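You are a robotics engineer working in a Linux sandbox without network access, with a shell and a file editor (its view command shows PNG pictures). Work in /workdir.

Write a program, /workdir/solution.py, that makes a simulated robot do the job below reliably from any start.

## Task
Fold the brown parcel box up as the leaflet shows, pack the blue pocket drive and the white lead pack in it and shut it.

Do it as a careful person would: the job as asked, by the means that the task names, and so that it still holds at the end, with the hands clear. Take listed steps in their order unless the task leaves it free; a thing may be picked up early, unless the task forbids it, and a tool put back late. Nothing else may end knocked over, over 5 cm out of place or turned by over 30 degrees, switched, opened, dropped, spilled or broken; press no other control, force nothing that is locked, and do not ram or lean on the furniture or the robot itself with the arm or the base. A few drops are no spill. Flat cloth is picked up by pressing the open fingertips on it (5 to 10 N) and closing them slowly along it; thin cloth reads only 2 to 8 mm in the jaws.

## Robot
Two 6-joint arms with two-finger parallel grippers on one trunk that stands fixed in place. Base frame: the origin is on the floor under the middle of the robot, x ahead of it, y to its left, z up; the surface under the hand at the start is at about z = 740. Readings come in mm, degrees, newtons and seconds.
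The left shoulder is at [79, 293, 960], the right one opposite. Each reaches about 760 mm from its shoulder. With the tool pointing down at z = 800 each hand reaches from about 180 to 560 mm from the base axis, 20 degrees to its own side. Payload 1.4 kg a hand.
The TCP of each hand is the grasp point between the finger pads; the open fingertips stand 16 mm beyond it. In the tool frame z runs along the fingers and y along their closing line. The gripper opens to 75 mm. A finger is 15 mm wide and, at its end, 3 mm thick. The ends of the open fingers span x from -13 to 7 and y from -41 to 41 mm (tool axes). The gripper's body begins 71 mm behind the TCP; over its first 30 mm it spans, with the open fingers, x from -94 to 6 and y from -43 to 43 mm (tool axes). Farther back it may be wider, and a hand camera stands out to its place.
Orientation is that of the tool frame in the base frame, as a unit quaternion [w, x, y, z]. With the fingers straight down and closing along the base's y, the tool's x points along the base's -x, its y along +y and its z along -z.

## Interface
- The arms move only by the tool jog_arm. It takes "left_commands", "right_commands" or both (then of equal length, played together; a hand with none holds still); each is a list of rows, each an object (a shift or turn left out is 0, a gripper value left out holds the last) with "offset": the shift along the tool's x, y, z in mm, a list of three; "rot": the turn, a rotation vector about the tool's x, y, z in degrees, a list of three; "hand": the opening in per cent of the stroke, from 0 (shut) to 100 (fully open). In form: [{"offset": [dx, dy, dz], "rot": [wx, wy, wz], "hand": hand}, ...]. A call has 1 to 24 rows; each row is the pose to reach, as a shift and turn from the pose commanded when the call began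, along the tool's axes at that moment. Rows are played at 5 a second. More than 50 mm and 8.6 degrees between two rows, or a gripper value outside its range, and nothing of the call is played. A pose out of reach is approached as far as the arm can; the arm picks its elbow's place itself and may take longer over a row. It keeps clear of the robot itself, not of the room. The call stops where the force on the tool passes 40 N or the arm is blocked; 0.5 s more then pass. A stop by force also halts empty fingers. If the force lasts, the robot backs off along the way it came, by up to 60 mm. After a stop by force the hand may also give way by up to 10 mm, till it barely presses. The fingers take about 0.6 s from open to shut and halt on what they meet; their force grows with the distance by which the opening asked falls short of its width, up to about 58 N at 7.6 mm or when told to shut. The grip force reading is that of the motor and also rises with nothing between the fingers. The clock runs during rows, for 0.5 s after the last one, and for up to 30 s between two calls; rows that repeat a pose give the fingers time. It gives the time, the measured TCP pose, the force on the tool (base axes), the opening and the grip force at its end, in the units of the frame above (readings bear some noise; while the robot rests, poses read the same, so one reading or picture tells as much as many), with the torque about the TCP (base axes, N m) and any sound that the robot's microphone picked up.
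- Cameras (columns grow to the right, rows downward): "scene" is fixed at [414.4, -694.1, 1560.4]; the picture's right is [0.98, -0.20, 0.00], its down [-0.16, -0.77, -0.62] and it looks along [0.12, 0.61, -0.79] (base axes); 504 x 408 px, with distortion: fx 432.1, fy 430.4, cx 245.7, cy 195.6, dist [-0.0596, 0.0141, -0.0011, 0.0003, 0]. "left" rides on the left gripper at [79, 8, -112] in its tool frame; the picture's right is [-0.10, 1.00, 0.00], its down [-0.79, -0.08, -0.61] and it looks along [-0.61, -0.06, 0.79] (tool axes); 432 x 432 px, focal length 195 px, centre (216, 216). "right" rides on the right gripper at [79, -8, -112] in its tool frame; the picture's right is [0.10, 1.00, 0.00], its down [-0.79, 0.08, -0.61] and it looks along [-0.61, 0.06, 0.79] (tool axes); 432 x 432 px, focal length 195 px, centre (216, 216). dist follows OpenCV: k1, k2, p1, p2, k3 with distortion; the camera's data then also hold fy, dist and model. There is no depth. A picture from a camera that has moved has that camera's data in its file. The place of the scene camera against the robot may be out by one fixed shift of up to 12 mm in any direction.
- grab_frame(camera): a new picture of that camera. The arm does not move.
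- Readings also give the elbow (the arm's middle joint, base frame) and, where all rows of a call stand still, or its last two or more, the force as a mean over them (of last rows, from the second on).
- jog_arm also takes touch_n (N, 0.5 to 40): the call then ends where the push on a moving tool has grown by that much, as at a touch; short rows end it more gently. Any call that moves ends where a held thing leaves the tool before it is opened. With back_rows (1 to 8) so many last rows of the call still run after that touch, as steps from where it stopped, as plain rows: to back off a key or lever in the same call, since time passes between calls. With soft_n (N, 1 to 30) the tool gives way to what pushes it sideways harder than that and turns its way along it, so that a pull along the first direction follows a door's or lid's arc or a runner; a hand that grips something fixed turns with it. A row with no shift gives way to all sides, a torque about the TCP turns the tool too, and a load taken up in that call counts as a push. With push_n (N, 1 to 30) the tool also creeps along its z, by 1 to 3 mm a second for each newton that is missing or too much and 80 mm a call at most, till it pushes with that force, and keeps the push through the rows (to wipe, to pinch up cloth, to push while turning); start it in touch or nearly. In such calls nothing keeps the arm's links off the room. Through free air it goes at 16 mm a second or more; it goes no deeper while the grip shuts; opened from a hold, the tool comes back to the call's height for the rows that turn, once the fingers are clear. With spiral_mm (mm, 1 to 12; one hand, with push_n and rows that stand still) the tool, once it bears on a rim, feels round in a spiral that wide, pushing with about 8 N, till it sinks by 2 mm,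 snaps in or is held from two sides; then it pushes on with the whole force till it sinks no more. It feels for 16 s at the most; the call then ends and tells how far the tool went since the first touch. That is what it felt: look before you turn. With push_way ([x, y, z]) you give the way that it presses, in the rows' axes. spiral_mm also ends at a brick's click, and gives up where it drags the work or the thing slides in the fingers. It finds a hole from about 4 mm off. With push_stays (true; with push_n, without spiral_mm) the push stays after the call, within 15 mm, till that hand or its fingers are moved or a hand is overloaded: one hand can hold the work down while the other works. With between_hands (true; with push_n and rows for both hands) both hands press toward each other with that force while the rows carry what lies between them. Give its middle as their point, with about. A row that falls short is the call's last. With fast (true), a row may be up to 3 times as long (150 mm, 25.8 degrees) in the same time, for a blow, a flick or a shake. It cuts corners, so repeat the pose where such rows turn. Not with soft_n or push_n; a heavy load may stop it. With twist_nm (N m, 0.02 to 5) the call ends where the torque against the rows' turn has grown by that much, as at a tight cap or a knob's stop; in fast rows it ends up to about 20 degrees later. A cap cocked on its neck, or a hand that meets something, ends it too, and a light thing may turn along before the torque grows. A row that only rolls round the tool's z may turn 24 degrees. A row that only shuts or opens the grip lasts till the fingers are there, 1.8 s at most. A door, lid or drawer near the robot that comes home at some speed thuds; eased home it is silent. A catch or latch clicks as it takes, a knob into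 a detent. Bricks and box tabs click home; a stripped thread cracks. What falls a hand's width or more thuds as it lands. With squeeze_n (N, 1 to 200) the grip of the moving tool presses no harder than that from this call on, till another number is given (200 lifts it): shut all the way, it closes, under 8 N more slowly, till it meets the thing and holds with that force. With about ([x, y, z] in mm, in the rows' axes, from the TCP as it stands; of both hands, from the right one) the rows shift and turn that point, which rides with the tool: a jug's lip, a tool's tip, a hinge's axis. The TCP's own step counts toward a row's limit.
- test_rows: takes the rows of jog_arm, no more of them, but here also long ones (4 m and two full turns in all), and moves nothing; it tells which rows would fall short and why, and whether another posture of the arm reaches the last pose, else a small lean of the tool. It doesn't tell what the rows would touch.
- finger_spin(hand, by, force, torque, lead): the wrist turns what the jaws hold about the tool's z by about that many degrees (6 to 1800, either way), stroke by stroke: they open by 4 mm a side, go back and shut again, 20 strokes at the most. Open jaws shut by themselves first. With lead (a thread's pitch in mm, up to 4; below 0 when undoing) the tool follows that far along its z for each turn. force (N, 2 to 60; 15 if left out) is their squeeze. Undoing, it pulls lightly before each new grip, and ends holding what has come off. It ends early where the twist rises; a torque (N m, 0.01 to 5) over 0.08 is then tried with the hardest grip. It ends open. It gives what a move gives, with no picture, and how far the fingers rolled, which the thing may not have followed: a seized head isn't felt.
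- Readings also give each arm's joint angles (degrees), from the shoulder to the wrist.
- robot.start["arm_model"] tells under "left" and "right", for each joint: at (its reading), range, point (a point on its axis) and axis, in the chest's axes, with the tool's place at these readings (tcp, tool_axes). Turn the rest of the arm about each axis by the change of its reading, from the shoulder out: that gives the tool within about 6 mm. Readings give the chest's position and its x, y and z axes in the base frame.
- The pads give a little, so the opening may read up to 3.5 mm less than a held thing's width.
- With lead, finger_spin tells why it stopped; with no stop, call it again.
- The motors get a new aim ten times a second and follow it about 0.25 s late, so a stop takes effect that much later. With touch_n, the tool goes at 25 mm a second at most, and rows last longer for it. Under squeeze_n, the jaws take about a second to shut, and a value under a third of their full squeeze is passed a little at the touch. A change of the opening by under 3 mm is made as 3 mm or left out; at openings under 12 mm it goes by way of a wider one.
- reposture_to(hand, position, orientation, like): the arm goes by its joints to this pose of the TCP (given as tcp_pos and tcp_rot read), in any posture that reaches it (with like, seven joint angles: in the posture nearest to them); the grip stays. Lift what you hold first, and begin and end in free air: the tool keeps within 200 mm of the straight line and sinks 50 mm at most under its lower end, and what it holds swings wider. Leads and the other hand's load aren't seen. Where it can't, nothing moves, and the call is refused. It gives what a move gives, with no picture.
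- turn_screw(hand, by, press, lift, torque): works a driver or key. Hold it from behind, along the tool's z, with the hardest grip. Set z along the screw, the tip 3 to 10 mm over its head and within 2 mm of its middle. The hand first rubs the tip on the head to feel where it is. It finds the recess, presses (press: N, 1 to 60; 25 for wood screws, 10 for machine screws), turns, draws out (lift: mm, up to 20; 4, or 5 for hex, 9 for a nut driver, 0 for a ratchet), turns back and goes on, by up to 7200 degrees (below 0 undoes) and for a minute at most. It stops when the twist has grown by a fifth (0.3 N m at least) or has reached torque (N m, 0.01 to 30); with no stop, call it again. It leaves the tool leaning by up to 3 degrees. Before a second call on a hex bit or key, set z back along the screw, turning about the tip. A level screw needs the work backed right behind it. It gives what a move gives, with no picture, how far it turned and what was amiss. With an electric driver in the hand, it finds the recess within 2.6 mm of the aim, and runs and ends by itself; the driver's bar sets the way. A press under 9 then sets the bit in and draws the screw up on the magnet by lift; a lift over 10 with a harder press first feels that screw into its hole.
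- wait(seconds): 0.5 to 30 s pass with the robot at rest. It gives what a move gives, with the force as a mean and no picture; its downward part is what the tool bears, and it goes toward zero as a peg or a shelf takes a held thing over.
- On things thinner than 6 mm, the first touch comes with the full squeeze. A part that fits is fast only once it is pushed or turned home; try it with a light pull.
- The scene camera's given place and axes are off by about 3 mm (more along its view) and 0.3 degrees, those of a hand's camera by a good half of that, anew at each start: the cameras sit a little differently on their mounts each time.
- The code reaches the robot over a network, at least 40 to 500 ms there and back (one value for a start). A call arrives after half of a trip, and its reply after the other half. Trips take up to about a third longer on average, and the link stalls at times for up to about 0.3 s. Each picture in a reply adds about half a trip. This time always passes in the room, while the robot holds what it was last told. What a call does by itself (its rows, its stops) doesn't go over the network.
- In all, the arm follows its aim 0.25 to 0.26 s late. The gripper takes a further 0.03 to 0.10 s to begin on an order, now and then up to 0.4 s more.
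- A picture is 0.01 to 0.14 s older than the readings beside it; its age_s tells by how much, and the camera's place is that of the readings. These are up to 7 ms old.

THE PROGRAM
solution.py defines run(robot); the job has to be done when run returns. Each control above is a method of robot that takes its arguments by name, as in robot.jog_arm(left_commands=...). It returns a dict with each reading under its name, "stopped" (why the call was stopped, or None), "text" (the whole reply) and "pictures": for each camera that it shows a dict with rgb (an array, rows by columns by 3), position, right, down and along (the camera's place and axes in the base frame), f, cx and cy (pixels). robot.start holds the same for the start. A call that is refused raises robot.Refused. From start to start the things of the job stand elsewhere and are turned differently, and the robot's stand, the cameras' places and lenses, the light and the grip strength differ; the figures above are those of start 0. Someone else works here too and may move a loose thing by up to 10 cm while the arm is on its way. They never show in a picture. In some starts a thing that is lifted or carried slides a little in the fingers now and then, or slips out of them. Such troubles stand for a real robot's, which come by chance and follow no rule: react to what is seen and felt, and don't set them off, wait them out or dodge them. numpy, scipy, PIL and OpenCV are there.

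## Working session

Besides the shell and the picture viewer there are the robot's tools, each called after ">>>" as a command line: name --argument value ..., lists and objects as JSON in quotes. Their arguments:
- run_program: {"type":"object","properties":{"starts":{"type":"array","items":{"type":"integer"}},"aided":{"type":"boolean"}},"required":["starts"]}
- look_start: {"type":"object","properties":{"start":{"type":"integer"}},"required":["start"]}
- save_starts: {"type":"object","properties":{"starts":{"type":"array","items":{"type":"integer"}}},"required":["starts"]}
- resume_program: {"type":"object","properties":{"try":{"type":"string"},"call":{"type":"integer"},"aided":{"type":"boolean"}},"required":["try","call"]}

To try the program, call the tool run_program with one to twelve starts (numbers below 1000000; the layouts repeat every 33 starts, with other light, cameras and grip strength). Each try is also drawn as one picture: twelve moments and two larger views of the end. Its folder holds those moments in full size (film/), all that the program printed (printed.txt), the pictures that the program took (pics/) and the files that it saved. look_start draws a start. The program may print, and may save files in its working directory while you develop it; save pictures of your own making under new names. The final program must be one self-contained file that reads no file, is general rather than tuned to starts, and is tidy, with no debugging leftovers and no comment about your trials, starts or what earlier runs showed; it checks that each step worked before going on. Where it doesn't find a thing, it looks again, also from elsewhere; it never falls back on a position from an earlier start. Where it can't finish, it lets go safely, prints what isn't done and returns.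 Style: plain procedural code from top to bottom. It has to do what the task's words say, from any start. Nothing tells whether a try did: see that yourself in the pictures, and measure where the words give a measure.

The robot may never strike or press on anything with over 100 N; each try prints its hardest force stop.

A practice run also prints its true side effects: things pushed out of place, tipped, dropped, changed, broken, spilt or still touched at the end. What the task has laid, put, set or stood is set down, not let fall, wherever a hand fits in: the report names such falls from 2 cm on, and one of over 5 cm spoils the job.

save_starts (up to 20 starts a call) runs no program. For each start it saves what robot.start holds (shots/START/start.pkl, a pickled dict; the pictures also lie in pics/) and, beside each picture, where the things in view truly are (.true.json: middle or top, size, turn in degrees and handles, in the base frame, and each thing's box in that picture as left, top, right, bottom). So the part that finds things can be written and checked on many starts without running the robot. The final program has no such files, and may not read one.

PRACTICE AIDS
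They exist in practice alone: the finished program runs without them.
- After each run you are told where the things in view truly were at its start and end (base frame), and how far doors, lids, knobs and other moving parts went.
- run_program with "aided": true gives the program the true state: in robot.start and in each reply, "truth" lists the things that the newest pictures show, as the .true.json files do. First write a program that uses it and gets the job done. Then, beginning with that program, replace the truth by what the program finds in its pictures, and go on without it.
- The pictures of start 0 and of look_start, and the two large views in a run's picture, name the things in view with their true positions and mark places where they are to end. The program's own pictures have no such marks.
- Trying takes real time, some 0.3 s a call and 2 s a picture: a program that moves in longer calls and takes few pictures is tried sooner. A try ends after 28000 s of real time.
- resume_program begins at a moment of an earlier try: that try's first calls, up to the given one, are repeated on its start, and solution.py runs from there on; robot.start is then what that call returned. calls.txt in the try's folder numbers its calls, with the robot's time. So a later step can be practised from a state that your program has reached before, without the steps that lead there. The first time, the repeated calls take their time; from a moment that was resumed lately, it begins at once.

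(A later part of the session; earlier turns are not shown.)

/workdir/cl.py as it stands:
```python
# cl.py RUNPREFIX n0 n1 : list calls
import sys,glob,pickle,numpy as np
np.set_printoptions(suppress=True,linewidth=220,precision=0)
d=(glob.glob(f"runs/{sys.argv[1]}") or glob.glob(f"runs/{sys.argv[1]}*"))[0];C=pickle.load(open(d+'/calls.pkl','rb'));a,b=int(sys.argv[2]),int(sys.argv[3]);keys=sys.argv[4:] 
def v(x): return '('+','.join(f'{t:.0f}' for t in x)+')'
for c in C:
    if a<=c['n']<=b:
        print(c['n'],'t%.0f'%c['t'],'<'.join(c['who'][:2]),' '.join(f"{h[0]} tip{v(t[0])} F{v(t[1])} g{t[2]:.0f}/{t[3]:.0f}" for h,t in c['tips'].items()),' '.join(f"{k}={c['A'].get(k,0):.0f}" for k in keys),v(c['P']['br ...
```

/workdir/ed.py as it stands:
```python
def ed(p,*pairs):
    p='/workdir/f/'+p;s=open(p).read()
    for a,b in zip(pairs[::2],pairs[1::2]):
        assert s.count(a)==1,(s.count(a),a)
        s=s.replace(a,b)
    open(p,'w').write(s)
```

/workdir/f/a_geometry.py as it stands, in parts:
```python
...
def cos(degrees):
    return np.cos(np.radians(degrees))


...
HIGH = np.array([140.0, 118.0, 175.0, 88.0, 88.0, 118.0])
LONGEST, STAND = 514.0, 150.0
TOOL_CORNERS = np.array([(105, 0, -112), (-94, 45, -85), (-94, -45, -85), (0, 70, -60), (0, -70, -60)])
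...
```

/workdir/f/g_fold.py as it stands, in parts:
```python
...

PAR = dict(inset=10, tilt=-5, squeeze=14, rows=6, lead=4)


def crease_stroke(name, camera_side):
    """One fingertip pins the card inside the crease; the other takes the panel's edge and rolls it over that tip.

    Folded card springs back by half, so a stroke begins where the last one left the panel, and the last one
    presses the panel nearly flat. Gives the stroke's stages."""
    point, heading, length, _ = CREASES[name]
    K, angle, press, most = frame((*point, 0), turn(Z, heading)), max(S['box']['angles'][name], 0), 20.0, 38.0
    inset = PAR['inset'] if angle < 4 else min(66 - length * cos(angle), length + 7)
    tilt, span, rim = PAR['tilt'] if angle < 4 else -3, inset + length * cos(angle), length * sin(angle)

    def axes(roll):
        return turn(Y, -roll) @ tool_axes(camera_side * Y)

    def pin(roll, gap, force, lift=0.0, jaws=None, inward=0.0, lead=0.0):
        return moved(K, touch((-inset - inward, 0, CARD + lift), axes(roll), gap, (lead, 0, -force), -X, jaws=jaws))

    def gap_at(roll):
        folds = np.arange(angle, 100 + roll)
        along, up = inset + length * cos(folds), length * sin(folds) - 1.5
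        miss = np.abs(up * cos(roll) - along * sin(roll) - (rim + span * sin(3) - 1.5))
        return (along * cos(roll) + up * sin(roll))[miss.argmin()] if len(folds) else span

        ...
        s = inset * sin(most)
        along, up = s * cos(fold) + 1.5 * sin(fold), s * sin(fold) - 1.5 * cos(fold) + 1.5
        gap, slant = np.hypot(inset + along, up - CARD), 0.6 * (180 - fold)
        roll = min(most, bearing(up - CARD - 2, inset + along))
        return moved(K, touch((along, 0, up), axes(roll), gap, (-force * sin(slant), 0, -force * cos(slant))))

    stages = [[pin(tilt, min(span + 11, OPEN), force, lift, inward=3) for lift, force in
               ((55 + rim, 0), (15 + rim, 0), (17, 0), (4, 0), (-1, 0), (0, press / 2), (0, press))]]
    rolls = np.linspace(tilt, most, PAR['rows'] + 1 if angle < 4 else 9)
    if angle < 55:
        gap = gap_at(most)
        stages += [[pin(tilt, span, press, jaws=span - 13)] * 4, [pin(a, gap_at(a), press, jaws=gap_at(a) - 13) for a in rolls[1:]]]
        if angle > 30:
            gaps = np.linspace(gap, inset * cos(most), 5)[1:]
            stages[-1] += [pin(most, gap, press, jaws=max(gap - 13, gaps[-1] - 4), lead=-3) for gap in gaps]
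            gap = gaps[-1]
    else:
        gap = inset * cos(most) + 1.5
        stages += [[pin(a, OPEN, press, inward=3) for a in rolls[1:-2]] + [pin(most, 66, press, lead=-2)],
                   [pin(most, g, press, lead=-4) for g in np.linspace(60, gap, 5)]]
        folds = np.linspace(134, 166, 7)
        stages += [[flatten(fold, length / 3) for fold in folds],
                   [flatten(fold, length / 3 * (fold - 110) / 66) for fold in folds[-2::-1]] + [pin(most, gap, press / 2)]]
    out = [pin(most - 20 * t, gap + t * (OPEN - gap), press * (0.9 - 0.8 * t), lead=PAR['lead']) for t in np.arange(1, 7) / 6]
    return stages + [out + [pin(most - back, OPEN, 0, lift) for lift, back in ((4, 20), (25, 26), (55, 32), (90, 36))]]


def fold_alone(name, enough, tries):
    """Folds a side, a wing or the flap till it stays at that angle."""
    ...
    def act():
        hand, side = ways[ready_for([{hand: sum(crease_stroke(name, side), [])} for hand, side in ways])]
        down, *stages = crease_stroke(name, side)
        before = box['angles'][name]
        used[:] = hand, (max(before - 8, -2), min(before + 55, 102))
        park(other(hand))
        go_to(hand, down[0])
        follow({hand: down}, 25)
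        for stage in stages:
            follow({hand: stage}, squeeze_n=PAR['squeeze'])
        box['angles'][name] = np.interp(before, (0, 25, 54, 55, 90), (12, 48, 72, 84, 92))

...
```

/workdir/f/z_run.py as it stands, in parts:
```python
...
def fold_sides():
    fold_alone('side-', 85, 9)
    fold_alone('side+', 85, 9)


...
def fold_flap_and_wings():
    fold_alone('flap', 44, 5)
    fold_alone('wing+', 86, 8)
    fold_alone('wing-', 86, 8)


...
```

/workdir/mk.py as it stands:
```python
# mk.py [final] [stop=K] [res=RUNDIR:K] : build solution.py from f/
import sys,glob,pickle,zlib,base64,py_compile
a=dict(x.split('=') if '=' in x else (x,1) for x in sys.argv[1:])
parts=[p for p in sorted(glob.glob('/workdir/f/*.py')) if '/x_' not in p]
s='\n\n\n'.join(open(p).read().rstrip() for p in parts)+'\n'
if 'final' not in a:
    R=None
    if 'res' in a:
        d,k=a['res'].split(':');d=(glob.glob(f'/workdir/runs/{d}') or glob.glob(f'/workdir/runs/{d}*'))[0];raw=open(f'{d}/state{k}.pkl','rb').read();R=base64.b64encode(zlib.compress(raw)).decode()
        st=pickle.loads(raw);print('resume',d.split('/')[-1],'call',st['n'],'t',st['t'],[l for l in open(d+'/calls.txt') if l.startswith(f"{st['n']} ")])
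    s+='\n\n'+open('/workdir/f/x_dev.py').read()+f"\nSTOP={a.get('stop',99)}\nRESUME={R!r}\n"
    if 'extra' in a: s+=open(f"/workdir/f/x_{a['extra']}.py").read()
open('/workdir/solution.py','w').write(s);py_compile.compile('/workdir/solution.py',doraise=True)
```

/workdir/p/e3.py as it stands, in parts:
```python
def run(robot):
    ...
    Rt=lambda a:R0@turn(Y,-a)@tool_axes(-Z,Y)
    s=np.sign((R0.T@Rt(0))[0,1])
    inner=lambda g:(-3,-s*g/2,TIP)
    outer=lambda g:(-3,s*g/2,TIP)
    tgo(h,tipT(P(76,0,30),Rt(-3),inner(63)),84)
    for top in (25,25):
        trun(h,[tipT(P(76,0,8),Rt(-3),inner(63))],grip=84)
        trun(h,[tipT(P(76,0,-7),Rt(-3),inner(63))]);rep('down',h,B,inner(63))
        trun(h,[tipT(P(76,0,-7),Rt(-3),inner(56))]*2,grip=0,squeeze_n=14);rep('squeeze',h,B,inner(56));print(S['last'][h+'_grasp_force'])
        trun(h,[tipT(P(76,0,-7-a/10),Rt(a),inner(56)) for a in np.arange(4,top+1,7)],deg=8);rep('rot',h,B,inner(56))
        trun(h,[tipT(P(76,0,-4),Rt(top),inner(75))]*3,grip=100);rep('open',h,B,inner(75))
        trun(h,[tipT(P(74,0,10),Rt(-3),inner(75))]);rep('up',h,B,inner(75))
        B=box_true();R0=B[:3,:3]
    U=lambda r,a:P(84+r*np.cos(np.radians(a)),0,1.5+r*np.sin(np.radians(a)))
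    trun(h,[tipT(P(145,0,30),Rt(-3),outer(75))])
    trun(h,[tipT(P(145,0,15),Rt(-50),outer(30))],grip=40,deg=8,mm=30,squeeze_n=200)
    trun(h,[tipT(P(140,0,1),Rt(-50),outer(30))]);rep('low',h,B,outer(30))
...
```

```bash
cd /workdir; python3 cl.py 056_start2 92 151 side- | grep act | cut -c1-120; python3 cl.py 056_start0 100 260 side- side+ | grep act | cut -c1-120
```

```text
92 t202 act:1122<fold_alone:1127 r tip(-101,4,-4) F(6,2,27) g74/0 side-=0 (326,-21,-169,2,0)
93 t204 act:1124<fold_alone:1127 r tip(-107,3,-5) F(1,1,25) g56/15 side-=0 (328,-21,-170,1,0)
94 t206 act:1124<fold_alone:1127 r tip(-86,8,10) F(-8,-1,11) g45/0 side-=12 (320,-23,-170,1,0)
95 t209 act:1124<fold_alone:1127 r tip(-105,2,90) F(-0,-0,-0) g75/0 side-=12 (322,-22,-170,2,0)
103 t226 act:1122<fold_alone:1127 r tip(-103,-3,-3) F(1,-1,18) g75/0 side-=12 (322,-22,-170,1,0)
104 t228 act:1124<fold_alone:1127 r tip(-101,-2,-3) F(-1,-2,20) g67/10 side-=12 (323,-22,-170,1,0)
105 t230 act:1124<fold_alone:1127 r tip(-85,-0,14) F(-5,2,13) g49/0 side-=57 (312,-25,-169,1,0)
106 t233 act:1124<fold_alone:1127 r tip(-104,-1,96) F(-4,-3,1) g75/0 side-=29 (307,-26,-169,2,0)
111 t243 act:1122<fold_alone:1127 r tip(-95,-3,-3) F(7,2,18) g74/0 side-=29 (307,-26,-169,1,0)
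112 t245 act:1124<fold_alone:1127 r tip(-95,-3,-3) F(3,1,19) g59/5 side-=34 (308,-26,-169,1,0)
113 t248 act:1124<fold_alone:1127 r tip(-61,0,2) F(-8,0,15) g16/0 side-=123 (301,-27,-168,1,0)
114 t251 act:1124<fold_alone:1127 r tip(-96,-1,96) F(4,2,0) g75/0 side-=62 (301,-27,-169,1,0)
119 t262 act:1122<fold_alone:1127 r tip(-76,-2,-3) F(-1,-2,17) g74/0 side-=62 (301,-27,-169,1,0)
120 t264 act:1124<fold_alone:1127 r tip(-59,2,17) F(-0,1,19) g66/0 side-=90 (301,-27,-169,1,0)
121 t265 act:1124<fold_alone:1127 r tip(-67,-0,24) F(3,3,4) g57/1 side-=74 (289,-31,-168,1,0) stopped in row 2 (right ha
126 t277 act:1122<fold_alone:1127 r tip(-77,-2,-3) F(-3,-3,18) g75/0 side-=62 (280,-34,-168,1,0)
127 t279 act:1124<fold_alone:1127 r tip(-60,3,17) F(-0,1,21) g66/0 side-=88 (280,-34,-168,1,0)
128 t281 act:1124<fold_alone:1127 r tip(-48,3,8) F(-6,0,19) g34/0 side-=128 (280,-34,-168,1,0)
129 t283 act:1124<fold_alone:1127 r tip(-50,2,7) F(-2,-1,16) g21/4 side-=141 (277,-37,-167,1,0)
130 t286 act:1124<fold_alone:1127 r tip(-48,1,11) F(2,-0,12) g37/0 side-=118 (268,-38,-168,1,0)
131 t289 act:1124<fold_alone:1127 r tip(-76,-1,96) F(6,3,0) g75/0 side-=77 (272,-37,-168,1,0)
136 t298 act:1122<fold_alone:1127 r tip(-66,-3,-2) F(-3,-2,17) g75/0 side-=77 (272,-37,-168,1,0)
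137 t300 act:1124<fold_alone:1127 r tip(-49,1,18) F(-4,-1,16) g66/0 side-=102 (272,-37,-168,1,0)
138 t302 act:1124<fold_alone:1127 r tip(-41,1,11) F(-5,-1,18) g44/0 side-=129 (272,-37,-168,1,0)
139 t304 act:1124<fold_alone:1127 r tip(-39,3,9) F(-3,-1,17) g26/4 side-=143 (265,-40,-167,1,0)
140 t307 act:1124<fold_alone:1127 r tip(-41,0,14) F(2,-3,12) g45/0 side-=118 (258,-43,-167,1,0)
141 t310 act:1124<fold_alone:1127 r tip(-66,1,96) F(3,1,-2) g75/0 side-=82 (260,-42,-167,2,0)
146 t319 act:1122<fold_alone:1127 r tip(-66,-3,-2) F(3,1,17) g75/0 side-=82 (260,-42,-167,1,0)
147 t321 act:1124<fold_alone:1127 r tip(-49,1,18) F(-2,1,18) g65/0 side-=104 (260,-42,-167,1,0)
148 t323 act:1124<fold_alone:1127 r tip(-40,2,11) F(-7,0,18) g44/0 side-=128 (260,-42,-167,1,0)
149 t326 act:1124<fold_alone:1127 r tip(-39,2,8) F(-2,-1,18) g25/4 side-=142 (251,-46,-165,1,0)
150 t328 act:1124<fold_alone:1127 r tip(-39,1,14) F(3,-1,14) g46/0 side-=116 (244,-49,-166,1,0)
151 t331 act:1124<fold_alone:1127 r tip(-66,0,96) F(2,1,-1) g75/0 side-=83 (247,-48,-166,2,0)
109 t215 act:1122<fold_alone:1127 r tip(-108,1,-4) F(4,1,20) g69/1 side-=0 side+=0 (401,-82,160,1,0)
110 t217 act:1124<fold_alone:1127 r tip(-104,-0,-4) F(-1,-2,21) g61/15 side-=0 side+=0 (402,-83,160,1,0)
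111 t220 act:1124<fold_alone:1127 r tip(-92,-0,12) F(-4,-2,14) g45/0 side-=18 side+=0 (399,-81,160,1,0)
112 t222 act:1124<fold_alone:1127 r tip(-112,-1,93) F(-2,-3,0) g75/0 side-=18 side+=0 (400,-81,160,1,0)
119 t234 act:1122<fold_alone:1127 r tip(-102,-0,-4) F(6,3,21) g74/0 side-=18 side+=0 (400,-81,160,1,0)
120 t236 act:1124<fold_alone:1127 r tip(-100,-0,-4) F(2,1,20) g67/11 side-=18 side+=0 (403,-82,160,1,0)
121 t238 act:1124<fold_alone:1127 r tip(-86,-1,13) F(-3,-2,14) g47/3 side-=68 side+=0 (396,-80,160,2,0)
122 t241 act:1124<fold_alone:1127 r tip(-101,-0,95) F(5,4,-1) g75/0 side-=35 side+=0 (391,-78,160,1,0)
127 t252 act:1122<fold_alone:1127 r tip(-93,-0,-4) F(5,3,20) g74/0 side-=35 side+=0 (391,-78,160,1,0)
128 t253 act:1124<fold_alone:1127 r tip(-89,-0,-4) F(4,3,20) g60/6 side-=46 side+=0 (393,-79,160,1,0)
129 t257 act:1124<fold_alone:1127 r tip(-61,1,2) F(-5,-1,17) g18/0 side-=134 side+=0 (394,-79,160,1,0)
130 t259 act:1124<fold_alone:1127 r tip(-92,-0,96) F(3,4,0) g75/0 side-=67 side+=0 (395,-79,160,1,0)
135 t270 act:1122<fold_alone:1127 r tip(-73,-0,-4) F(2,1,20) g75/0 side-=67 side+=0 (395,-79,160,1,0)
136 t272 act:1124<fold_alone:1127 r tip(-57,1,16) F(-0,-1,23) g63/0 side-=96 side+=0 (395,-79,160,1,0)
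137 t274 act:1124<fold_alone:1127 r tip(-47,2,8) F(-4,2,22) g39/0 side-=125 side+=0 (395,-79,161,1,0)
138 t276 act:1124<fold_alone:1127 r tip(-51,0,7) F(-2,-1,17) g22/4 side-=140 side+=0 (393,-78,161,1,0)
139 t278 act:1124<fold_alone:1127 r tip(-49,0,12) F(1,-1,12) g40/0 side-=116 side+=0 (382,-75,161,1,0)
140 t281 act:1124<fold_alone:1127 r tip(-72,-1,94) F(3,3,-0) g74/0 side-=77 side+=0 (387,-76,161,1,0)
145 t290 act:1122<fold_alone:1127 r tip(-66,-0,-4) F(1,-0,21) g74/0 side-=77 side+=0 (387,-76,161,1,0)
146 t293 act:1124<fold_alone:1127 r tip(-50,-0,17) F(1,0,24) g66/0 side-=102 side+=0 (387,-76,161,1,0)
147 t295 act:1124<fold_alone:1127 r tip(-41,1,10) F(-4,-1,22) g45/0 side-=126 side+=0 (387,-76,161,1,0)
148 t297 act:1124<fold_alone:1127 r tip(-45,-0,8) F(-2,1,20) g26/3 side-=143 side+=0 (386,-76,161,1,0)
149 t299 act:1124<fold_alone:1127 r tip(-43,-1,13) F(2,2,13) g46/0 side-=119 side+=0 (378,-73,161,1,0)
150 t302 act:1124<fold_alone:1127 r tip(-65,1,93) F(-4,-5,0) g75/0 side-=82 side+=0 (382,-74,161,1,0)
155 t312 act:1122<fold_alone:1127 r tip(-64,0,-4) F(5,2,20) g74/0 side-=82 side+=0 (382,-74,161,1,0)
156 t314 act:1124<fold_alone:1127 r tip(-49,1,17) F(1,1,23) g66/0 side-=103 side+=0 (382,-74,161,1,0)
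157 t316 act:1124<fold_alone:1127 r tip(-39,2,9) F(-0,0,24) g43/0 side-=131 side+=0 (382,-74,161,1,0)
158 t318 act:1124<fold_alone:1127 r tip(-44,0,7) F(-0,1,18) g25/4 side-=144 side+=0 (378,-73,161,1,0)
159 t320 act:1124<fold_alone:1127 r tip(-44,-0,13) F(2,-1,12) g45/0 side-=119 side+=0 (372,-72,162,1,0)
160 t323 act:1124<fold_alone:1127 r tip(-64,-0,95) F(3,4,1) g74/0 side-=83 side+=0 (377,-73,161,1,0)
165 t332 act:1122<fold_alone:1127 r tip(-64,-1,-4) F(-1,-3,20) g72/0 side-=83 side+=0 (377,-73,161,1,0)
166 t335 act:1124<fold_alone:1127 r tip(-50,0,17) F(0,1,24) g66/0 side-=102 side+=0 (377,-73,161,1,0)
167 t337 act:1124<fold_alone:1127 r tip(-41,1,10) F(-4,-0,22) g46/0 side-=126 side+=0 (377,-73,161,1,0)
168 t339 act:1124<fold_alone:1127 r tip(-44,0,7) F(0,1,21) g26/4 side-=144 side+=0 (373,-72,162,1,0)
169 t341 act:1124<fold_alone:1127 r tip(-44,-1,13) F(-0,-0,12) g45/0 side-=118 side+=0 (366,-70,162,1,0)
170 t344 act:1124<fold_alone:1127 r tip(-64,-0,94) F(2,3,0) g75/0 side-=84 side+=0 (370,-71,162,1,0)
177 t354 act:1122<fold_alone:1127 r tip(109,-0,-4) F(-0,0,20) g69/0 side-=84 side+=0 (370,-71,162,1,0)
178 t356 act:1124<fold_alone:1127 r tip(104,0,-4) F(0,-0,16) g57/14 side-=84 side+=1 (369,-70,162,1,0)
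179 t358 act:1124<fold_alone:1127 r tip(89,-0,11) F(1,3,18) g41/0 side-=84 side+=0 (369,-70,162,1,0)
180 t361 act:1124<fold_alone:1127 r tip(112,0,94) F(0,1,-1) g75/0 side-=84 side+=0 (363,-70,162,1,0)
185 t368 act:1122<fold_alone:1127 r tip(110,-1,-4) F(0,0,19) g69/1 side-=84 side+=0 (363,-70,162,1,0)
186 t370 act:1124<fold_alone:1127 r tip(105,-0,-4) F(1,2,17) g56/13 side-=84 side+=0 (363,-69,163,2,0)
187 t372 act:1124<fold_alone:1127 r tip(94,-1,11) F(6,3,16) g42/0 side-=84 side+=16 (368,-72,162,2,1)
188 t375 act:1124<fold_alone:1127 r tip(110,1,93) F(-0,0,-1) g74/0 side-=84 side+=16 (365,-71,163,1,0)
193 t382 act:1122<fold_alone:1127 r tip(103,1,-3) F(0,-0,20) g74/0 side-=84 side+=16 (365,-71,163,1,0)
194 t384 act:1124<fold_alone:1127 r tip(99,1,-4) F(-0,-0,17) g64/9 side-=84 side+=16 (364,-70,163,1,0)
195 t386 act:1124<fold_alone:1127 r tip(87,-0,12) F(3,1,17) g44/1 side-=84 side+=58 (375,-74,162,1,0)
196 t389 act:1124<fold_alone:1127 r tip(105,1,92) F(-1,-2,-2) g75/0 side-=83 side+=31 (374,-74,162,1,0)
201 t397 act:1122<fold_alone:1127 r tip(99,1,-4) F(1,1,18) g75/0 side-=83 side+=31 (374,-74,162,1,0)
202 t399 act:1124<fold_alone:1127 r tip(94,0,-4) F(-0,1,18) g54/5 side-=83 side+=43 (372,-73,162,1,0)
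203 t402 act:1124<fold_alone:1127 r tip(78,0,9) F(-1,-1,16) g35/0 side-=83 side+=101 (372,-73,162,1,0)
204 t404 act:1124<fold_alone:1127 r tip(102,2,91) F(-1,-0,-1) g75/0 side-=83 side+=50 (368,-72,163,1,0)
209 t412 act:1122<fold_alone:1127 r tip(85,1,-3) F(-0,-2,18) g75/0 side-=83 side+=50 (368,-72,163,1,0)
210 t414 act:1124<fold_alone:1127 r tip(79,0,-3) F(0,2,17) g53/2 side-=83 side+=64 (367,-72,163,1,0)
211 t417 act:1124<fold_alone:1127 r tip(56,-0,6) F(2,-2,18) g24/0 side-=83 side+=134 (367,-72,163,1,0)
212 t420 act:1124<fold_alone:1127 r tip(85,0,91) F(-0,0,-2) g75/0 side-=83 side+=70 (364,-71,163,1,0)
217 t428 act:1122<fold_alone:1127 r tip(71,1,-4) F(0,-2,22) g75/0 side-=83 side+=70 (364,-71,163,1,0)
218 t430 act:1124<fold_alone:1127 r tip(56,-0,18) F(0,-4,22) g66/0 side-=83 side+=94 (363,-71,163,1,0)
219 t432 act:1124<fold_alone:1127 r tip(45,-0,10) F(1,-4,22) g41/0 side-=83 side+=126 (364,-71,163,1,0)
220 t435 act:1124<fold_alone:1127 r tip(52,1,7) F(1,-2,20) g22/4 side-=83 side+=142 (365,-72,163,1,0)
221 t437 act:1124<fold_alone:1127 r tip(45,-1,12) F(1,0,13) g42/0 side-=83 side+=115 (377,-75,163,1,0)
222 t440 act:1124<fold_alone:1127 r tip(70,-0,93) F(1,-0,-2) g75/0 side-=83 side+=80 (368,-73,164,1,0)
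```

```bash
cd /workdir; cat ed.py; python3 - <<'E'
from ed import ed
ed('g_fold.py',"""PAR = dict(inset=10, tilt=-5, squeeze=14, rows=6, lead=4)


""","",
"""    inset = PAR['inset'] if angle < 4 else min(66 - length * cos(angle), length + 7)
    tilt, span, rim = PAR['tilt'] if angle < 4 else -3, inset""","""    inset = 10 if angle < 4 else min(66 - length * cos(angle), length + 7)
    tilt, span, rim = -3, inset""",
"rolls = np.linspace(tilt, most, PAR['rows'] + 1 if angle < 4 else 9)","rolls = np.linspace(tilt, most, 9)",
"[pin(a, gap_at(a), press, jaws=gap_at(a) - 13) for a in rolls[1:]]]","\n                   [pin(a, gap_at(a), press, jaws=gap_at(a) - 13, lead=a / 20 * (angle < 30)) for a in rolls[1:]]]",
"lead=PAR['lead']","lead=4","squeeze_n=PAR['squeeze']","squeeze_n=14")
ed('z_run.py',"fold_alone('side-', 85, 9)","fold_alone('side-', 81.5, 14)","fold_alone('side+', 85, 9)","fold_alone('side+', 81.5, 14)",
"fold_alone('flap', 44, 5)","fold_alone('flap', 44, 10)","fold_alone('wing+', 86, 8)","fold_alone('wing+', 86, 12)","fold_alone('wing-', 86, 8)","fold_alone('wing-', 86, 12)")
ed('a_geometry.py',"514.0, 150.0","514.0, 162.0")
E
sed -i 's/\] \* 4, $/] * 4,/' f/g_fold.py; grep -n "PAR" f/*.py | grep -v x_e1; python3 mock.py 0 2 14 26 2>&1 | tail -40 | cut -c1-200
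```

```text
def ed(p,*pairs):
    p='/workdir/f/'+p;s=open(p).read()
    for a,b in zip(pairs[::2],pairs[1::2]):
        assert s.count(a)==1,(s.count(a),a)
        s=s.replace(a,b)
    open(p,'w').write(s)
0 |1 home[388 -84 180] |2 drag_[386 -100 167] |3 carry[388 -84 180] |4 |5 |6 |7 move_[425 -88 0] pull_[563 136 115] move_[353 -88 0] |8 carry[388 -84 174]  t 823 pics 67 cpu 4
2 |1 home[388 -84 180] |2 carry[364 -84 180] carry[348 -96 174] |3 carry[388 -84 180] |4 |5 |6 |7 move_[425 -88 0] move_[353 -88 0] |8 carry[388 -72 174]  t 844 pics 66 cpu 9
14 |1 home[388 -84 180] |2 drag_[402 -88 190] |3 |4 |5 |6 |7 carry[388 -72 180] move_[425 -76 0] move_[353 -76 0] |8 {'l:move_item:118<w:45<act:179': -2} t 812 pics 64 cpu 3
26 |1 move_[515 150 60] home[388 -84 180] |2 |3 carry[388 -84 180] |4 |5 |6 |7 move_[425 -88 0] pull_[504 77 5] move_[353 -88 0] |8 carry[388 -84 174]  t 845 pics 67 cpu 5
```

```bash
cd /workdir; python3 mk.py
```

```text
(no output)
```

>>> run_program --starts '[14,0,26]' --aided true

```text
start 14: the program ran to its end; ended at 995 s after 446 calls; force stops 0; side effects: none; picture: runs/057_start14/film.png
truly, at the start (base frame, mm): brown parcel box middle [457.0, -95.0, 741.0], turned -170.0 degrees; blue pocket drive middle [451.0, 251.0, 748.0], turned 68.0 degrees; brown parcel box inside top [458.0, -97.0, 743.0], turned -170.0 degrees; white lead pack middle [299.0, 215.0, 750.0], turned -19.0 degrees; brown parcel box right side middle [350.0, -114.0, 741.0], turned to 0.0 degrees (shut 90.0, open 0.0); brown parcel box right front ear middle [332.0, -8.0, 741.0], turned to -0.0 degrees (shut 90.0, open 0.0); brown parcel box front wall middle [439.0, 9.0, 741.0], turned to -0.0 degrees (shut 90.0, open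 0.0); brown parcel box right back ear middle [368.0, -218.0, 741.0], turned to 0.0 degrees (shut 90.0, open 0.0); brown parcel box wall top middle [435.0, 37.0, 741.0], turned to -0.0 degrees (shut 90.0, open 0.0); brown parcel box inner wall middle [430.0, 64.0, 741.0], turned to 0.0 degrees (shut 90.0, open 0.0); brown parcel box back wall middle [475.0, -200.0, 741.0], turned to -0.0 degrees (shut 90.0, open 0.0); brown parcel box left side middle [565.0, -77.0, 741.0], turned to 0.0 degrees (shut 90.0, open 0.0); brown parcel box left front ear middle [546.0, 29.0, 741.0], turned to -0.0 degrees (shut 90.0, open 0.0); brown parcel box right lid wing middle [396.0, -320.0, 741.0], turned to 0.0 degrees (shut 90.0, open 0.0); brown parcel box left back ear middle [582.0, -181.0, 741.0], turned to 0.0 degrees (shut 90.0, open 0.0); brown parcel box lid middle [493.0, -300.0, 741.0], turned to 0.0 degrees (shut 90.0, open 0.0)
truly, at the end (base frame, mm): brown parcel box middle [387.0, -54.0, 741.0], turned -177.0 degrees; blue pocket drive middle [451.0, 251.0, 748.0], turned 68.0 degrees; brown parcel box inside top [387.0, -55.0, 743.0], turned -177.0 degrees; white lead pack middle [299.0, 215.0, 750.0], turned -19.0 degrees; brown parcel box inner wall middle [380.0, 72.0, 779.0], turned to 83.2 degrees (shut 90.0, open 0.0); brown parcel box wall top middle [379.0, 79.0, 755.0], turned to 16.2 degrees (shut 90.0, open 0.0); brown parcel box left front ear middle [441.0, 34.0, 770.0], turned to 78.9 degrees (shut 90.0, open 0.0); brown parcel box front wall middle [381.0, 52.0, 747.0], turned to 13.5 degrees (shut 90.0, open 0.0); brown parcel box right front ear middle [321.0, 26.0, 772.0], turned to 80.5 degrees (shut 90.0, open 0.0); brown parcel box right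 back ear middle [329.0, -140.0, 771.0], turned to 80.0 degrees (shut 90.0, open 0.0); brown parcel box left back ear middle [452.0, -132.0, 769.0], turned to 81.4 degrees (shut 90.0, open 0.0); brown parcel box back wall middle [393.0, -160.0, 744.0], turned to 4.7 degrees (shut 90.0, open 0.0); brown parcel box lid middle [399.0, -260.0, 750.0], turned to -1.7 degrees (shut 90.0, open 0.0); brown parcel box right lid wing middle [301.0, -269.0, 750.0], turned to 0.3 degrees (shut 90.0, open 0.0); brown parcel box left lid wing middle [497.0, -258.0, 750.0], turned to 0.2 degrees (shut 90.0, open 0.0); brown parcel box left side middle [474.0, -48.0, 766.0], turned to 82.3 degrees (shut 90.0, open 0.0)
truly, parts that move: brown parcel box right side turns from 90 (shut) to 0 (open) degrees: 0 at the start, 0 to 143.2 on the way, 77.5 at the end; brown parcel box right front ear turns from 90 (shut) to 0 (open) degrees: -0 at the start, -13.3 to 97.2 on the way, 80.5 at the end; brown parcel box front wall turns from 90 (shut) to 0 (open) degrees: -0 at the start, -0 to 91 on the way, 13.5 at the end; brown parcel box right back ear turns from 90 (shut) to 0 (open) degrees: 0 at the start, -13.5 to 95.5 on the way, 80 at the end; brown parcel box wall top turns from 90 (shut) to 0 (open) degrees: -0 at the start, -1.3 to 58.7 on the way, 16.2 at the end; brown parcel box inner wall turns from 90 (shut) to 0 (open) degrees: 0 at the start, 0 to 144 on the way, 83.2 at the end; brown parcel box back wall turns from 90 (shut) to 0 (open) degrees: -0 at the start, -0.7 to 24.9 on the way, 4.7 at the end; brown parcel box left side turns from 90 (shut) to 0 (open) degrees: 0 at the start, 0 to 143.3 on the way, 82.3 at the end

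start 0: the program ran to its end; ended at 638 s after 335 calls; force stops 0; side effects: none; picture: runs/057_start0/film.png
truly, at the start (base frame, mm): brown parcel box middle [527.0, -114.0, 741.0], turned 167.0 degrees; blue pocket drive middle [673.0, 95.0, 748.0], turned -155.0 degrees; brown parcel box inside top [527.0, -115.0, 743.0], turned 167.0 degrees; white lead pack middle [490.0, 202.0, 750.0], turned -130.0 degrees; brown parcel box lid flap middle [460.0, -410.0, 741.0], turned to 0.0 degrees (shut 90.0, open 0.0); brown parcel box right front ear middle [445.0, 15.0, 741.0], turned to -0.0 degrees (shut 90.0, open 0.0); brown parcel box right lid wing middle [385.0, -297.0, 741.0], turned to 0.0 degrees (shut 90.0, open 0.0); brown parcel box inner wall middle [562.0, 44.0, 741.0], turned to 0.0 degrees (shut 90.0, open 0.0); brown parcel box lid middle [482.0, -316.0, 741.0], turned to 0.0 degrees (shut 90.0, open 0.0); brown parcel box wall top middle [556.0, 17.0, 741.0], turned to -0.0 degrees (shut 90.0, open 0.0); brown parcel box front wall middle [550.0, -10.0, 741.0], turned to -0.0 degrees (shut 90.0, open 0.0); brown parcel box right side middle [421.0, -90.0, 741.0], turned to 0.0 degrees (shut 90.0, open 0.0); brown parcel box left lid wing middle [577.0, -340.0, 741.0], turned to 0.0 degrees (shut 90.0, open 0.0); brown parcel box right back ear middle [398.0, -193.0, 741.0], turned to 0.0 degrees (shut 90.0, open 0.0); brown parcel box back wall middle [504.0, -217.0, 741.0], turned to -0.0 degrees (shut 90.0, open 0.0); brown parcel box left front ear middle [656.0, -33.0, 741.0], turned to -0.0 degrees (shut 90.0, open 0.0)
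truly, at the end (base frame, mm): brown parcel box middle [386.0, -83.0, 741.0], turned 179.0 degrees; blue pocket drive middle [673.0, 95.0, 748.0], turned -155.0 degrees; brown parcel box inside top [386.0, -85.0, 743.0], turned 179.0 degrees; white lead pack middle [490.0, 202.0, 750.0], turned -130.0 degrees; brown parcel box left front ear middle [449.0, 8.0, 770.0], turned to 61.8 degrees (shut 90.0, open 0.0); brown parcel box wall top middle [388.0, 51.0, 742.0], turned to -0.1 degrees (shut 90.0, open 0.0); brown parcel box inner wall middle [388.0, 79.0, 742.0], turned to -0.1 degrees (shut 90.0, open 0.0); brown parcel box right front ear middle [328.0, 2.0, 770.0], turned to 77.9 degrees (shut 90.0, open 0.0); brown parcel box front wall middle [387.0, 23.0, 742.0], turned to 0.3 degrees (shut 90.0, open 0.0); brown parcel box left back ear middle [445.0, -165.0, 770.0], turned to 83.0 degrees (shut 90.0, open 0.0); brown parcel box right back ear middle [324.0, -164.0, 769.0], turned to 81.6 degrees (shut 90.0, open 0.0); brown parcel box back wall middle [384.0, -189.0, 742.0], turned to 0.0 degrees (shut 90.0, open 0.0); brown parcel box lid middle [383.0, -290.0, 742.0], turned to -0.0 degrees (shut 90.0, open 0.0); brown parcel box left lid wing middle [481.0, -295.0, 742.0], turned to 0.4 degrees (shut 90.0, open 0.0); brown parcel box right lid wing middle [284.0, -292.0, 742.0], turned to 0.7 degrees (shut 90.0, open 0.0); brown parcel box left side middle [473.0, -84.0, 766.0], turned to 81.7 degrees (shut 90.0, open 0.0)
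truly, parts that move: brown parcel box lid flap turns from 90 (shut) to 0 (open) degrees: 0 at the start, 0 to 0.1 on the way, 0.1 at the end; brown parcel box right front ear turns from 90 (shut) to 0 (open) degrees: -0 at the start, -12.3 to 97.9 on the way, 77.9 at the end; brown parcel box right lid wing turns from 90 (shut) to 0 (open) degrees: 0 at the start, 0 to 0.8 on the way, 0.7 at the end; brown parcel box inner wall turns from 90 (shut) to 0 (open) degrees: 0 at the start, -0.1 to 0 on the way, -0.1 at the end; brown parcel box lid turns from 90 (shut) to 0 (open) degrees: 0 at the start, -0.2 to 0.2 on the way, -0 at the end; brown parcel box wall top turns from 90 (shut) to 0 (open) degrees: -0 at the start, -0.1 to -0 on the way, -0.1 at the end; brown parcel box front wall turns from 90 (shut) to 0 (open) degrees: -0 at the start, -0 to 0.7 on the way, 0.3 at the end; brown parcel box right side turns from 90 (shut) to 0 (open) degrees: 0 at the start, 0 to 142.4 on the way, 82.4 at the end

start 26: the program ran to its end; ended at 843 s after 366 calls; force stops 0; side effects: none; picture: runs/057_start26/film.png
truly, at the start (base frame, mm): brown parcel box middle [415.0, -285.0, 741.0], turned 168.0 degrees; blue pocket drive middle [585.0, -8.0, 748.0], turned 94.0 degrees; brown parcel box inside top [414.0, -287.0, 743.0], turned 168.0 degrees; white lead pack middle [449.0, -2.0, 750.0], turned 145.0 degrees; brown parcel box right side middle [309.0, -262.0, 741.0], turned to 0.0 degrees (shut 90.0, open 0.0); brown parcel box right back ear middle [286.0, -365.0, 741.0], turned to 0.0 degrees (shut 90.0, open 0.0); brown parcel box back wall middle [392.0, -389.0, 741.0], turned to -0.0 degrees (shut 90.0, open 0.0); brown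 parcel box right front ear middle [332.0, -157.0, 741.0], turned to -0.0 degrees (shut 90.0, open 0.0); brown parcel box front wall middle [437.0, -181.0, 741.0], turned to -0.0 degrees (shut 90.0, open 0.0); brown parcel box right lid wing middle [274.0, -469.0, 741.0], turned to 0.0 degrees (shut 90.0, open 0.0); brown parcel box wall top middle [443.0, -154.0, 741.0], turned to -0.0 degrees (shut 90.0, open 0.0); brown parcel box lid middle [370.0, -487.0, 741.0], turned to 0.0 degrees (shut 90.0, open 0.0); brown parcel box left side middle [521.0, -308.0, 741.0], turned to 0.0 degrees (shut 90.0, open 0.0); brown parcel box inner wall middle [449.0, -127.0, 741.0], turned to 0.0 degrees (shut 90.0, open 0.0); brown parcel box left back ear middle [498.0, -411.0, 741.0], turned to 0.0 degrees (shut 90.0, open 0.0); brown parcel box left front ear middle [544.0, -203.0, 741.0], turned to -0.0 degrees (shut 90.0, open 0.0)
truly, at the end (base frame, mm): brown parcel box middle [381.0, -88.0, 741.0], turned 178.0 degrees; blue pocket drive middle [585.0, -8.0, 748.0], turned 94.0 degrees; brown parcel box inside top [380.0, -90.0, 743.0], turned 178.0 degrees; white lead pack middle [501.0, 150.0, 750.0], turned 150.0 degrees; brown parcel box inner wall middle [385.0, 73.0, 750.0], turned to 0.3 degrees (shut 90.0, open 0.0); brown parcel box wall top middle [384.0, 46.0, 747.0], turned to 0.1 degrees (shut 90.0, open 0.0); brown parcel box left front ear middle [447.0, 2.0, 771.0], turned to 63.4 degrees (shut 90.0, open 0.0); brown parcel box right front ear middle [323.0, -3.0, 770.0], turned to 79.8 degrees (shut 90.0, open 0.0); brown parcel box left back ear middle [441.0, -171.0, 772.0], turned to 82.6 degrees (shut 90.0, open 0.0); brown parcel box front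 wall middle [383.0, 18.0, 744.0], turned to 6.0 degrees (shut 90.0, open 0.0); brown parcel box right back ear middle [317.0, -168.0, 770.0], turned to 81.9 degrees (shut 90.0, open 0.0); brown parcel box back wall middle [378.0, -194.0, 742.0], turned to 0.2 degrees (shut 90.0, open 0.0); brown parcel box lid middle [375.0, -295.0, 742.0], turned to -0.3 degrees (shut 90.0, open 0.0); brown parcel box left lid wing middle [473.0, -301.0, 742.0], turned to 0.2 degrees (shut 90.0, open 0.0); brown parcel box right lid wing middle [277.0, -296.0, 742.0], turned to 0.3 degrees (shut 90.0, open 0.0); brown parcel box left side middle [470.0, -90.0, 766.0], turned to 76.8 degrees (shut 90.0, open 0.0)
truly, parts that move: brown parcel box right side turns from 90 (shut) to 0 (open) degrees: 0 at the start, 0 to 141.4 on the way, 81.1 at the end; brown parcel box right back ear turns from 90 (shut) to 0 (open) degrees: 0 at the start, -10.1 to 95 on the way, 81.9 at the end; brown parcel box back wall turns from 90 (shut) to 0 (open) degrees: -0 at the start, -0.8 to 0.6 on the way, 0.2 at the end; brown parcel box right front ear turns from 90 (shut) to 0 (open) degrees: -0 at the start, -9.9 to 95.5 on the way, 79.8 at the end; brown parcel box front wall turns from 90 (shut) to 0 (open) degrees: -0 at the start, -0 to 9.9 on the way, 6 at the end; brown parcel box right lid wing turns from 90 (shut) to 0 (open) degrees: 0 at the start, 0 to 0.4 on the way, 0.3 at the end; brown parcel box wall top turns from 90 (shut) to 0 (open) degrees: -0 at the start, -0.6 to 1.3 on the way, 0.1 at the end; brown parcel box lid turns from 90 (shut) to 0 (open) degrees: 0 at the start, -0.7 to 0.2 on the way, -0.3 at the end
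```

```bash
cd /workdir; cat so.py; python3 so.py 057
```

```text
# so.py RUNPREFIX [from-call]: compact out.txt
import sys,glob,re
for d in sorted(glob.glob(f'runs/{sys.argv[1]}*')):
    print('##',d[5:]);out=[]
    for l in open(d+'/out.txt'):
        l=l.rstrip();m=re.match(r'(\d+) t(\d+) look \[(.*?)\] err \[(.*?)\] ?(.*)',l)
        if l.startswith('calibrated') or l.startswith('real') or l.startswith('== 0'): 
            if l.startswith('real'): out.append(l)
            continue
        if m:
            e=max(abs(float(x)) for x in m[4].split());p=','.join(m[3].split())
            out.append(f"{m[1]}[{p}]{'E%.0f'%e if e>2.5 else ''} {m[5]}".rstrip()+';')
        else:
            l=re.sub(r"the force on the tool passed its limit at 40 N.*?measured one","40N",l);l=l.replace("; the commanded pose is now the measured one","").replace("'","")
            out.append('\n'+l[:210]+'\n')
    print(re.sub(r'\n\s*\n','\n',' '.join(out)).strip())
## 057_start0
== 1 clear_the_table call 49 t 103.7
== 2 fold_sides call 49 t 103.7
 51[527,-118,167] s-=-1(0); 58[402,-111,162]; 66[405,-111,162] s-=10(10); 74[392,-108,163] s-=27(24); 82[378,-103,164] s-=39(33); 90[376,-102,165] s-=67(64) fe-=2(-0) be-=1(0); 100[366,-101,166] s-=78(76) fe-=-2(-1) be-=0(-1); 110[354,-100,167] s-=83(81) fe-=-1(0) be-=1(0); 112[353,-100,168] s+=-2(0); 120[385,-83,180]; 128[382,-82,180] s+=7(9); 136[387,-83,180] s+=18(20); 144[392,-83,179] s+=26(28); 152[400,-83,179] s+=35(37); 160[370,-97,180]; 168[367,-99,180] s+=66(65); 178[376,-100,180] s+=77(76) fe+=-2(-1) be+=-2(-1); 186[369,-109,175]; 196[382,-114,174] s+=81(79) fe+=-2(-1) be+=-2(-1); 206[388,-116,173] s+=83(82) fe+=-1(0) be+=-0(0); 
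== 3 fold_ears call 206 t 414.5 s+:82 s-:80
 210[387,-118,173] fe+=-1(0) s+=84(82); 223[386,-118,173] fe+=79(78) s+=84(83); 226[386,-118,173] fe-=0(0) s-=81(80); 239[386,-118,174] fe-=82(80) s-=83(82); 243[386,-118,174] be+=1(0) s+=84(82); 256[384,-118,173] be+=72(74) s+=84(83); 269[384,-119,172] be+=76(80) s+=84(83); 282[382,-120,171] be+=78(82) s+=84(83); 286[382,-120,171] be-=1(0) s-=82(81); 295[388,-85,179]; 309[386,-86,179] be-=73(78) s-=83(82); 322[386,-87,179] be-=73(81) s-=83(82); 335[384,-87,179] be-=76(83) s-=82(82); 
FAILED Folding the back ear- did not work be+:82 be-:83 fe+:78 fe-:62 s+:82 s-:82
 real 812
## 057_start14
== 1 clear_the_table call 49 t 117.6
== 2 fold_sides call 49 t 117.6
 51[453,-99,189] s-=-1(0); 58[400,-87,191]; 68[402,-87,190] s-=15(15); 76[392,-89,192] s-=27(24); 84[393,-88,192] s-=52(50); 92[394,-87,192] s-=72(71) fe-=3(-1) be-=-1(-1); 102[393,-87,192] s-=80(80) fe-=-1(0) be-=1(0); 112[388,-91,193] s-=84(83) fe-=-2(-1) be-=-1(-2); 114[388,-92,193] s+=-0(0); 122[384,-92,194] s+=8(8); 130[388,-94,193] s+=19(19); 138[393,-92,193] s+=31(30); 146[398,-91,193] s+=60(58); 
  !! 152 [act:1122, fold_alone:1125] [stopped in row 8 (right hand): the held thing left the tool]
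Folding the side+: a call was refused (row 1 steps farther than a row can; nothing moved).
 157[435,-85,191] s+=72(71) fe+=-2(-1) be+=-1(-1); 165[404,-97,186]; 177[408,-96,185] s+=80(79) fe+=-0(-0) be+=-0(-0); 189[408,-95,185] s+=83(83) fe+=-1(-1) be+=-1(-1); 
== 3 fold_ears call 189 t 447.0 be-:-2 s+:83 s-:81
 193[407,-94,186] fe+=-1(-1) s+=84(83); 207[407,-94,186] fe+=76(77) s+=84(83); 220[407,-94,186] fe+=81(80) s+=84(83); 223[407,-94,186] fe-=-1(-1) s-=82(81); 236[406,-94,186] fe-=81(79) s-=84(83); 239[406,-94,186] be+=-1(-1) s+=84(83); 252[407,-94,186] be+=75(76) s+=84(83); 265[408,-94,186] be+=80(81) s+=84(83); 269[408,-94,186] be-=-1(-1) s-=84(83); 282[409,-95,186] be-=76(78) s-=84(83); 295[411,-95,186] be-=77(81) s-=84(83); 308[412,-96,187] be-=78(82) s-=84(83); 
== 4 fold_front call 308 t 675.9 be+:81 be-:82 fe+:80 fe-:79 s+:83 s-:83
 312[412,-96,187] F=2(0) I=-1(0); 324[413,-96,187] F=2(0) I=-3(0); 336[413,-96,187] F=3(0) I=-4(0); 348[413,-96,187] F=11(8) I=-5(0); 366[382,-56,183] F=51(51) T=25(10) I=55(70); 
385 t862 LOOK FAILED [382 -56 183] err [0.3 1.6 0.5] F=45(15) T=30(16) I=50(80)
398 t888 LOOK FAILED [379 -61 185] err [-3.  -3.7  2.4] F=45(15) T=30(16) I=50(80) s+=84(79) fe+=81(80) be+=80(80) s-=84(80) fe-=81(77) be-=78(82)
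Locking the front wall: the box was not made out.
400 t888 LOOK FAILED [379 -61 185] err [-3.  -3.7  2.4] F=45(15) T=30(16) I=50(80)
 415[382,-56,183] F=13(15) T=32(16) I=65(80) s+=80(79) fe+=78(80) be+=80(80) s-=81(80) fe-=77(77) be-=79(82); 
432 t968 LOOK FAILED [382 -56 183] err [-1.   2.3  0.6] F=45(14) T=30(16) I=50(83)
445 t994 LOOK FAILED [382 -56 183] err [-1.   2.3  0.6] F=45(14) T=30(16) I=50(83) s+=80(78) fe+=78(80) be+=80(80) s-=81(82) fe-=77(79) be-=79(81)
Locking the front wall: the box was not made out.
FAILED Locking the front wall did not work B5 be+:80 be-:81 F14 fe+:80 fe-:79 I83 L-2 s+:78 s-:82 T16
 real 1137
## 057_start26
== 1 clear_the_table call 50 t 114.5
== 2 fold_sides call 58 t 139.5
 62[429,-285,167] s-=-1(0); 70[431,-283,168] s-=16(15); 78[423,-282,168] s-=33(31); 86[423,-282,168] s-=66(64); 96[419,-282,170] s-=80(78) fe-=-1(-0) be-=0(-0); 106[414,-283,170] s-=84(83) fe-=-1(-1) be-=-1(-1); 108[414,-284,170] s+=-1(0); 116[409,-281,170] s+=16(17); 124[413,-282,170] s+=32(32); 132[407,-282,171] s+=67(66); 142[411,-286,170] s+=79(78) fe+=-1(-0) be+=-0(-0); 154[414,-286,170] s+=82(81) fe+=-1(0) be+=-0(0); 
== 3 fold_ears call 154 t 354.7 s+:81 s-:82
 158[413,-285,170] fe+=0(0) s+=82(81); 167[391,-86,180]; 180[391,-88,179] fe+=77(76) s+=83(82); 193[391,-87,180] fe+=81(81) s+=83(82); 197[391,-86,180] fe-=-1(-1) s-=83(81); 210[392,-87,180] fe-=79(79) s-=84(83); 214[391,-88,180] be+=1(0) s+=82(81); 227[392,-88,179] be+=77(79) s+=83(82); 240[393,-88,179] be+=80(82) s+=83(82); 243[393,-88,179] be-=-0(-1) s-=84(83); 256[393,-88,179] be-=75(77) s-=84(83); 269[393,-89,179] be-=74(81) s-=84(83); 282[394,-89,178] be-=80(83) s-=84(83); 
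== 4 fold_front call 282 t 617.1 be+:82 be-:83 fe+:80 fe-:61 s+:81 s-:83
 285[394,-89,178] F=2(1) I=-3(0); 297[394,-89,178] F=8(6) I=-4(-0); 314[394,-88,178] F=17(6) T=-2(1) I=18(1); 331[394,-87,178] F=16(6) T=-4(0) I=16(1); 348[395,-87,178] F=17(6) T=2(0) I=23(1); 366[395,-87,178] F=17(6) T=1(0) I=22(0); 
FAILED Locking the front wall did not work be+:82 be-:83 F6 fe+:80 fe-:63 s+:81 s-:77
 real 954
```

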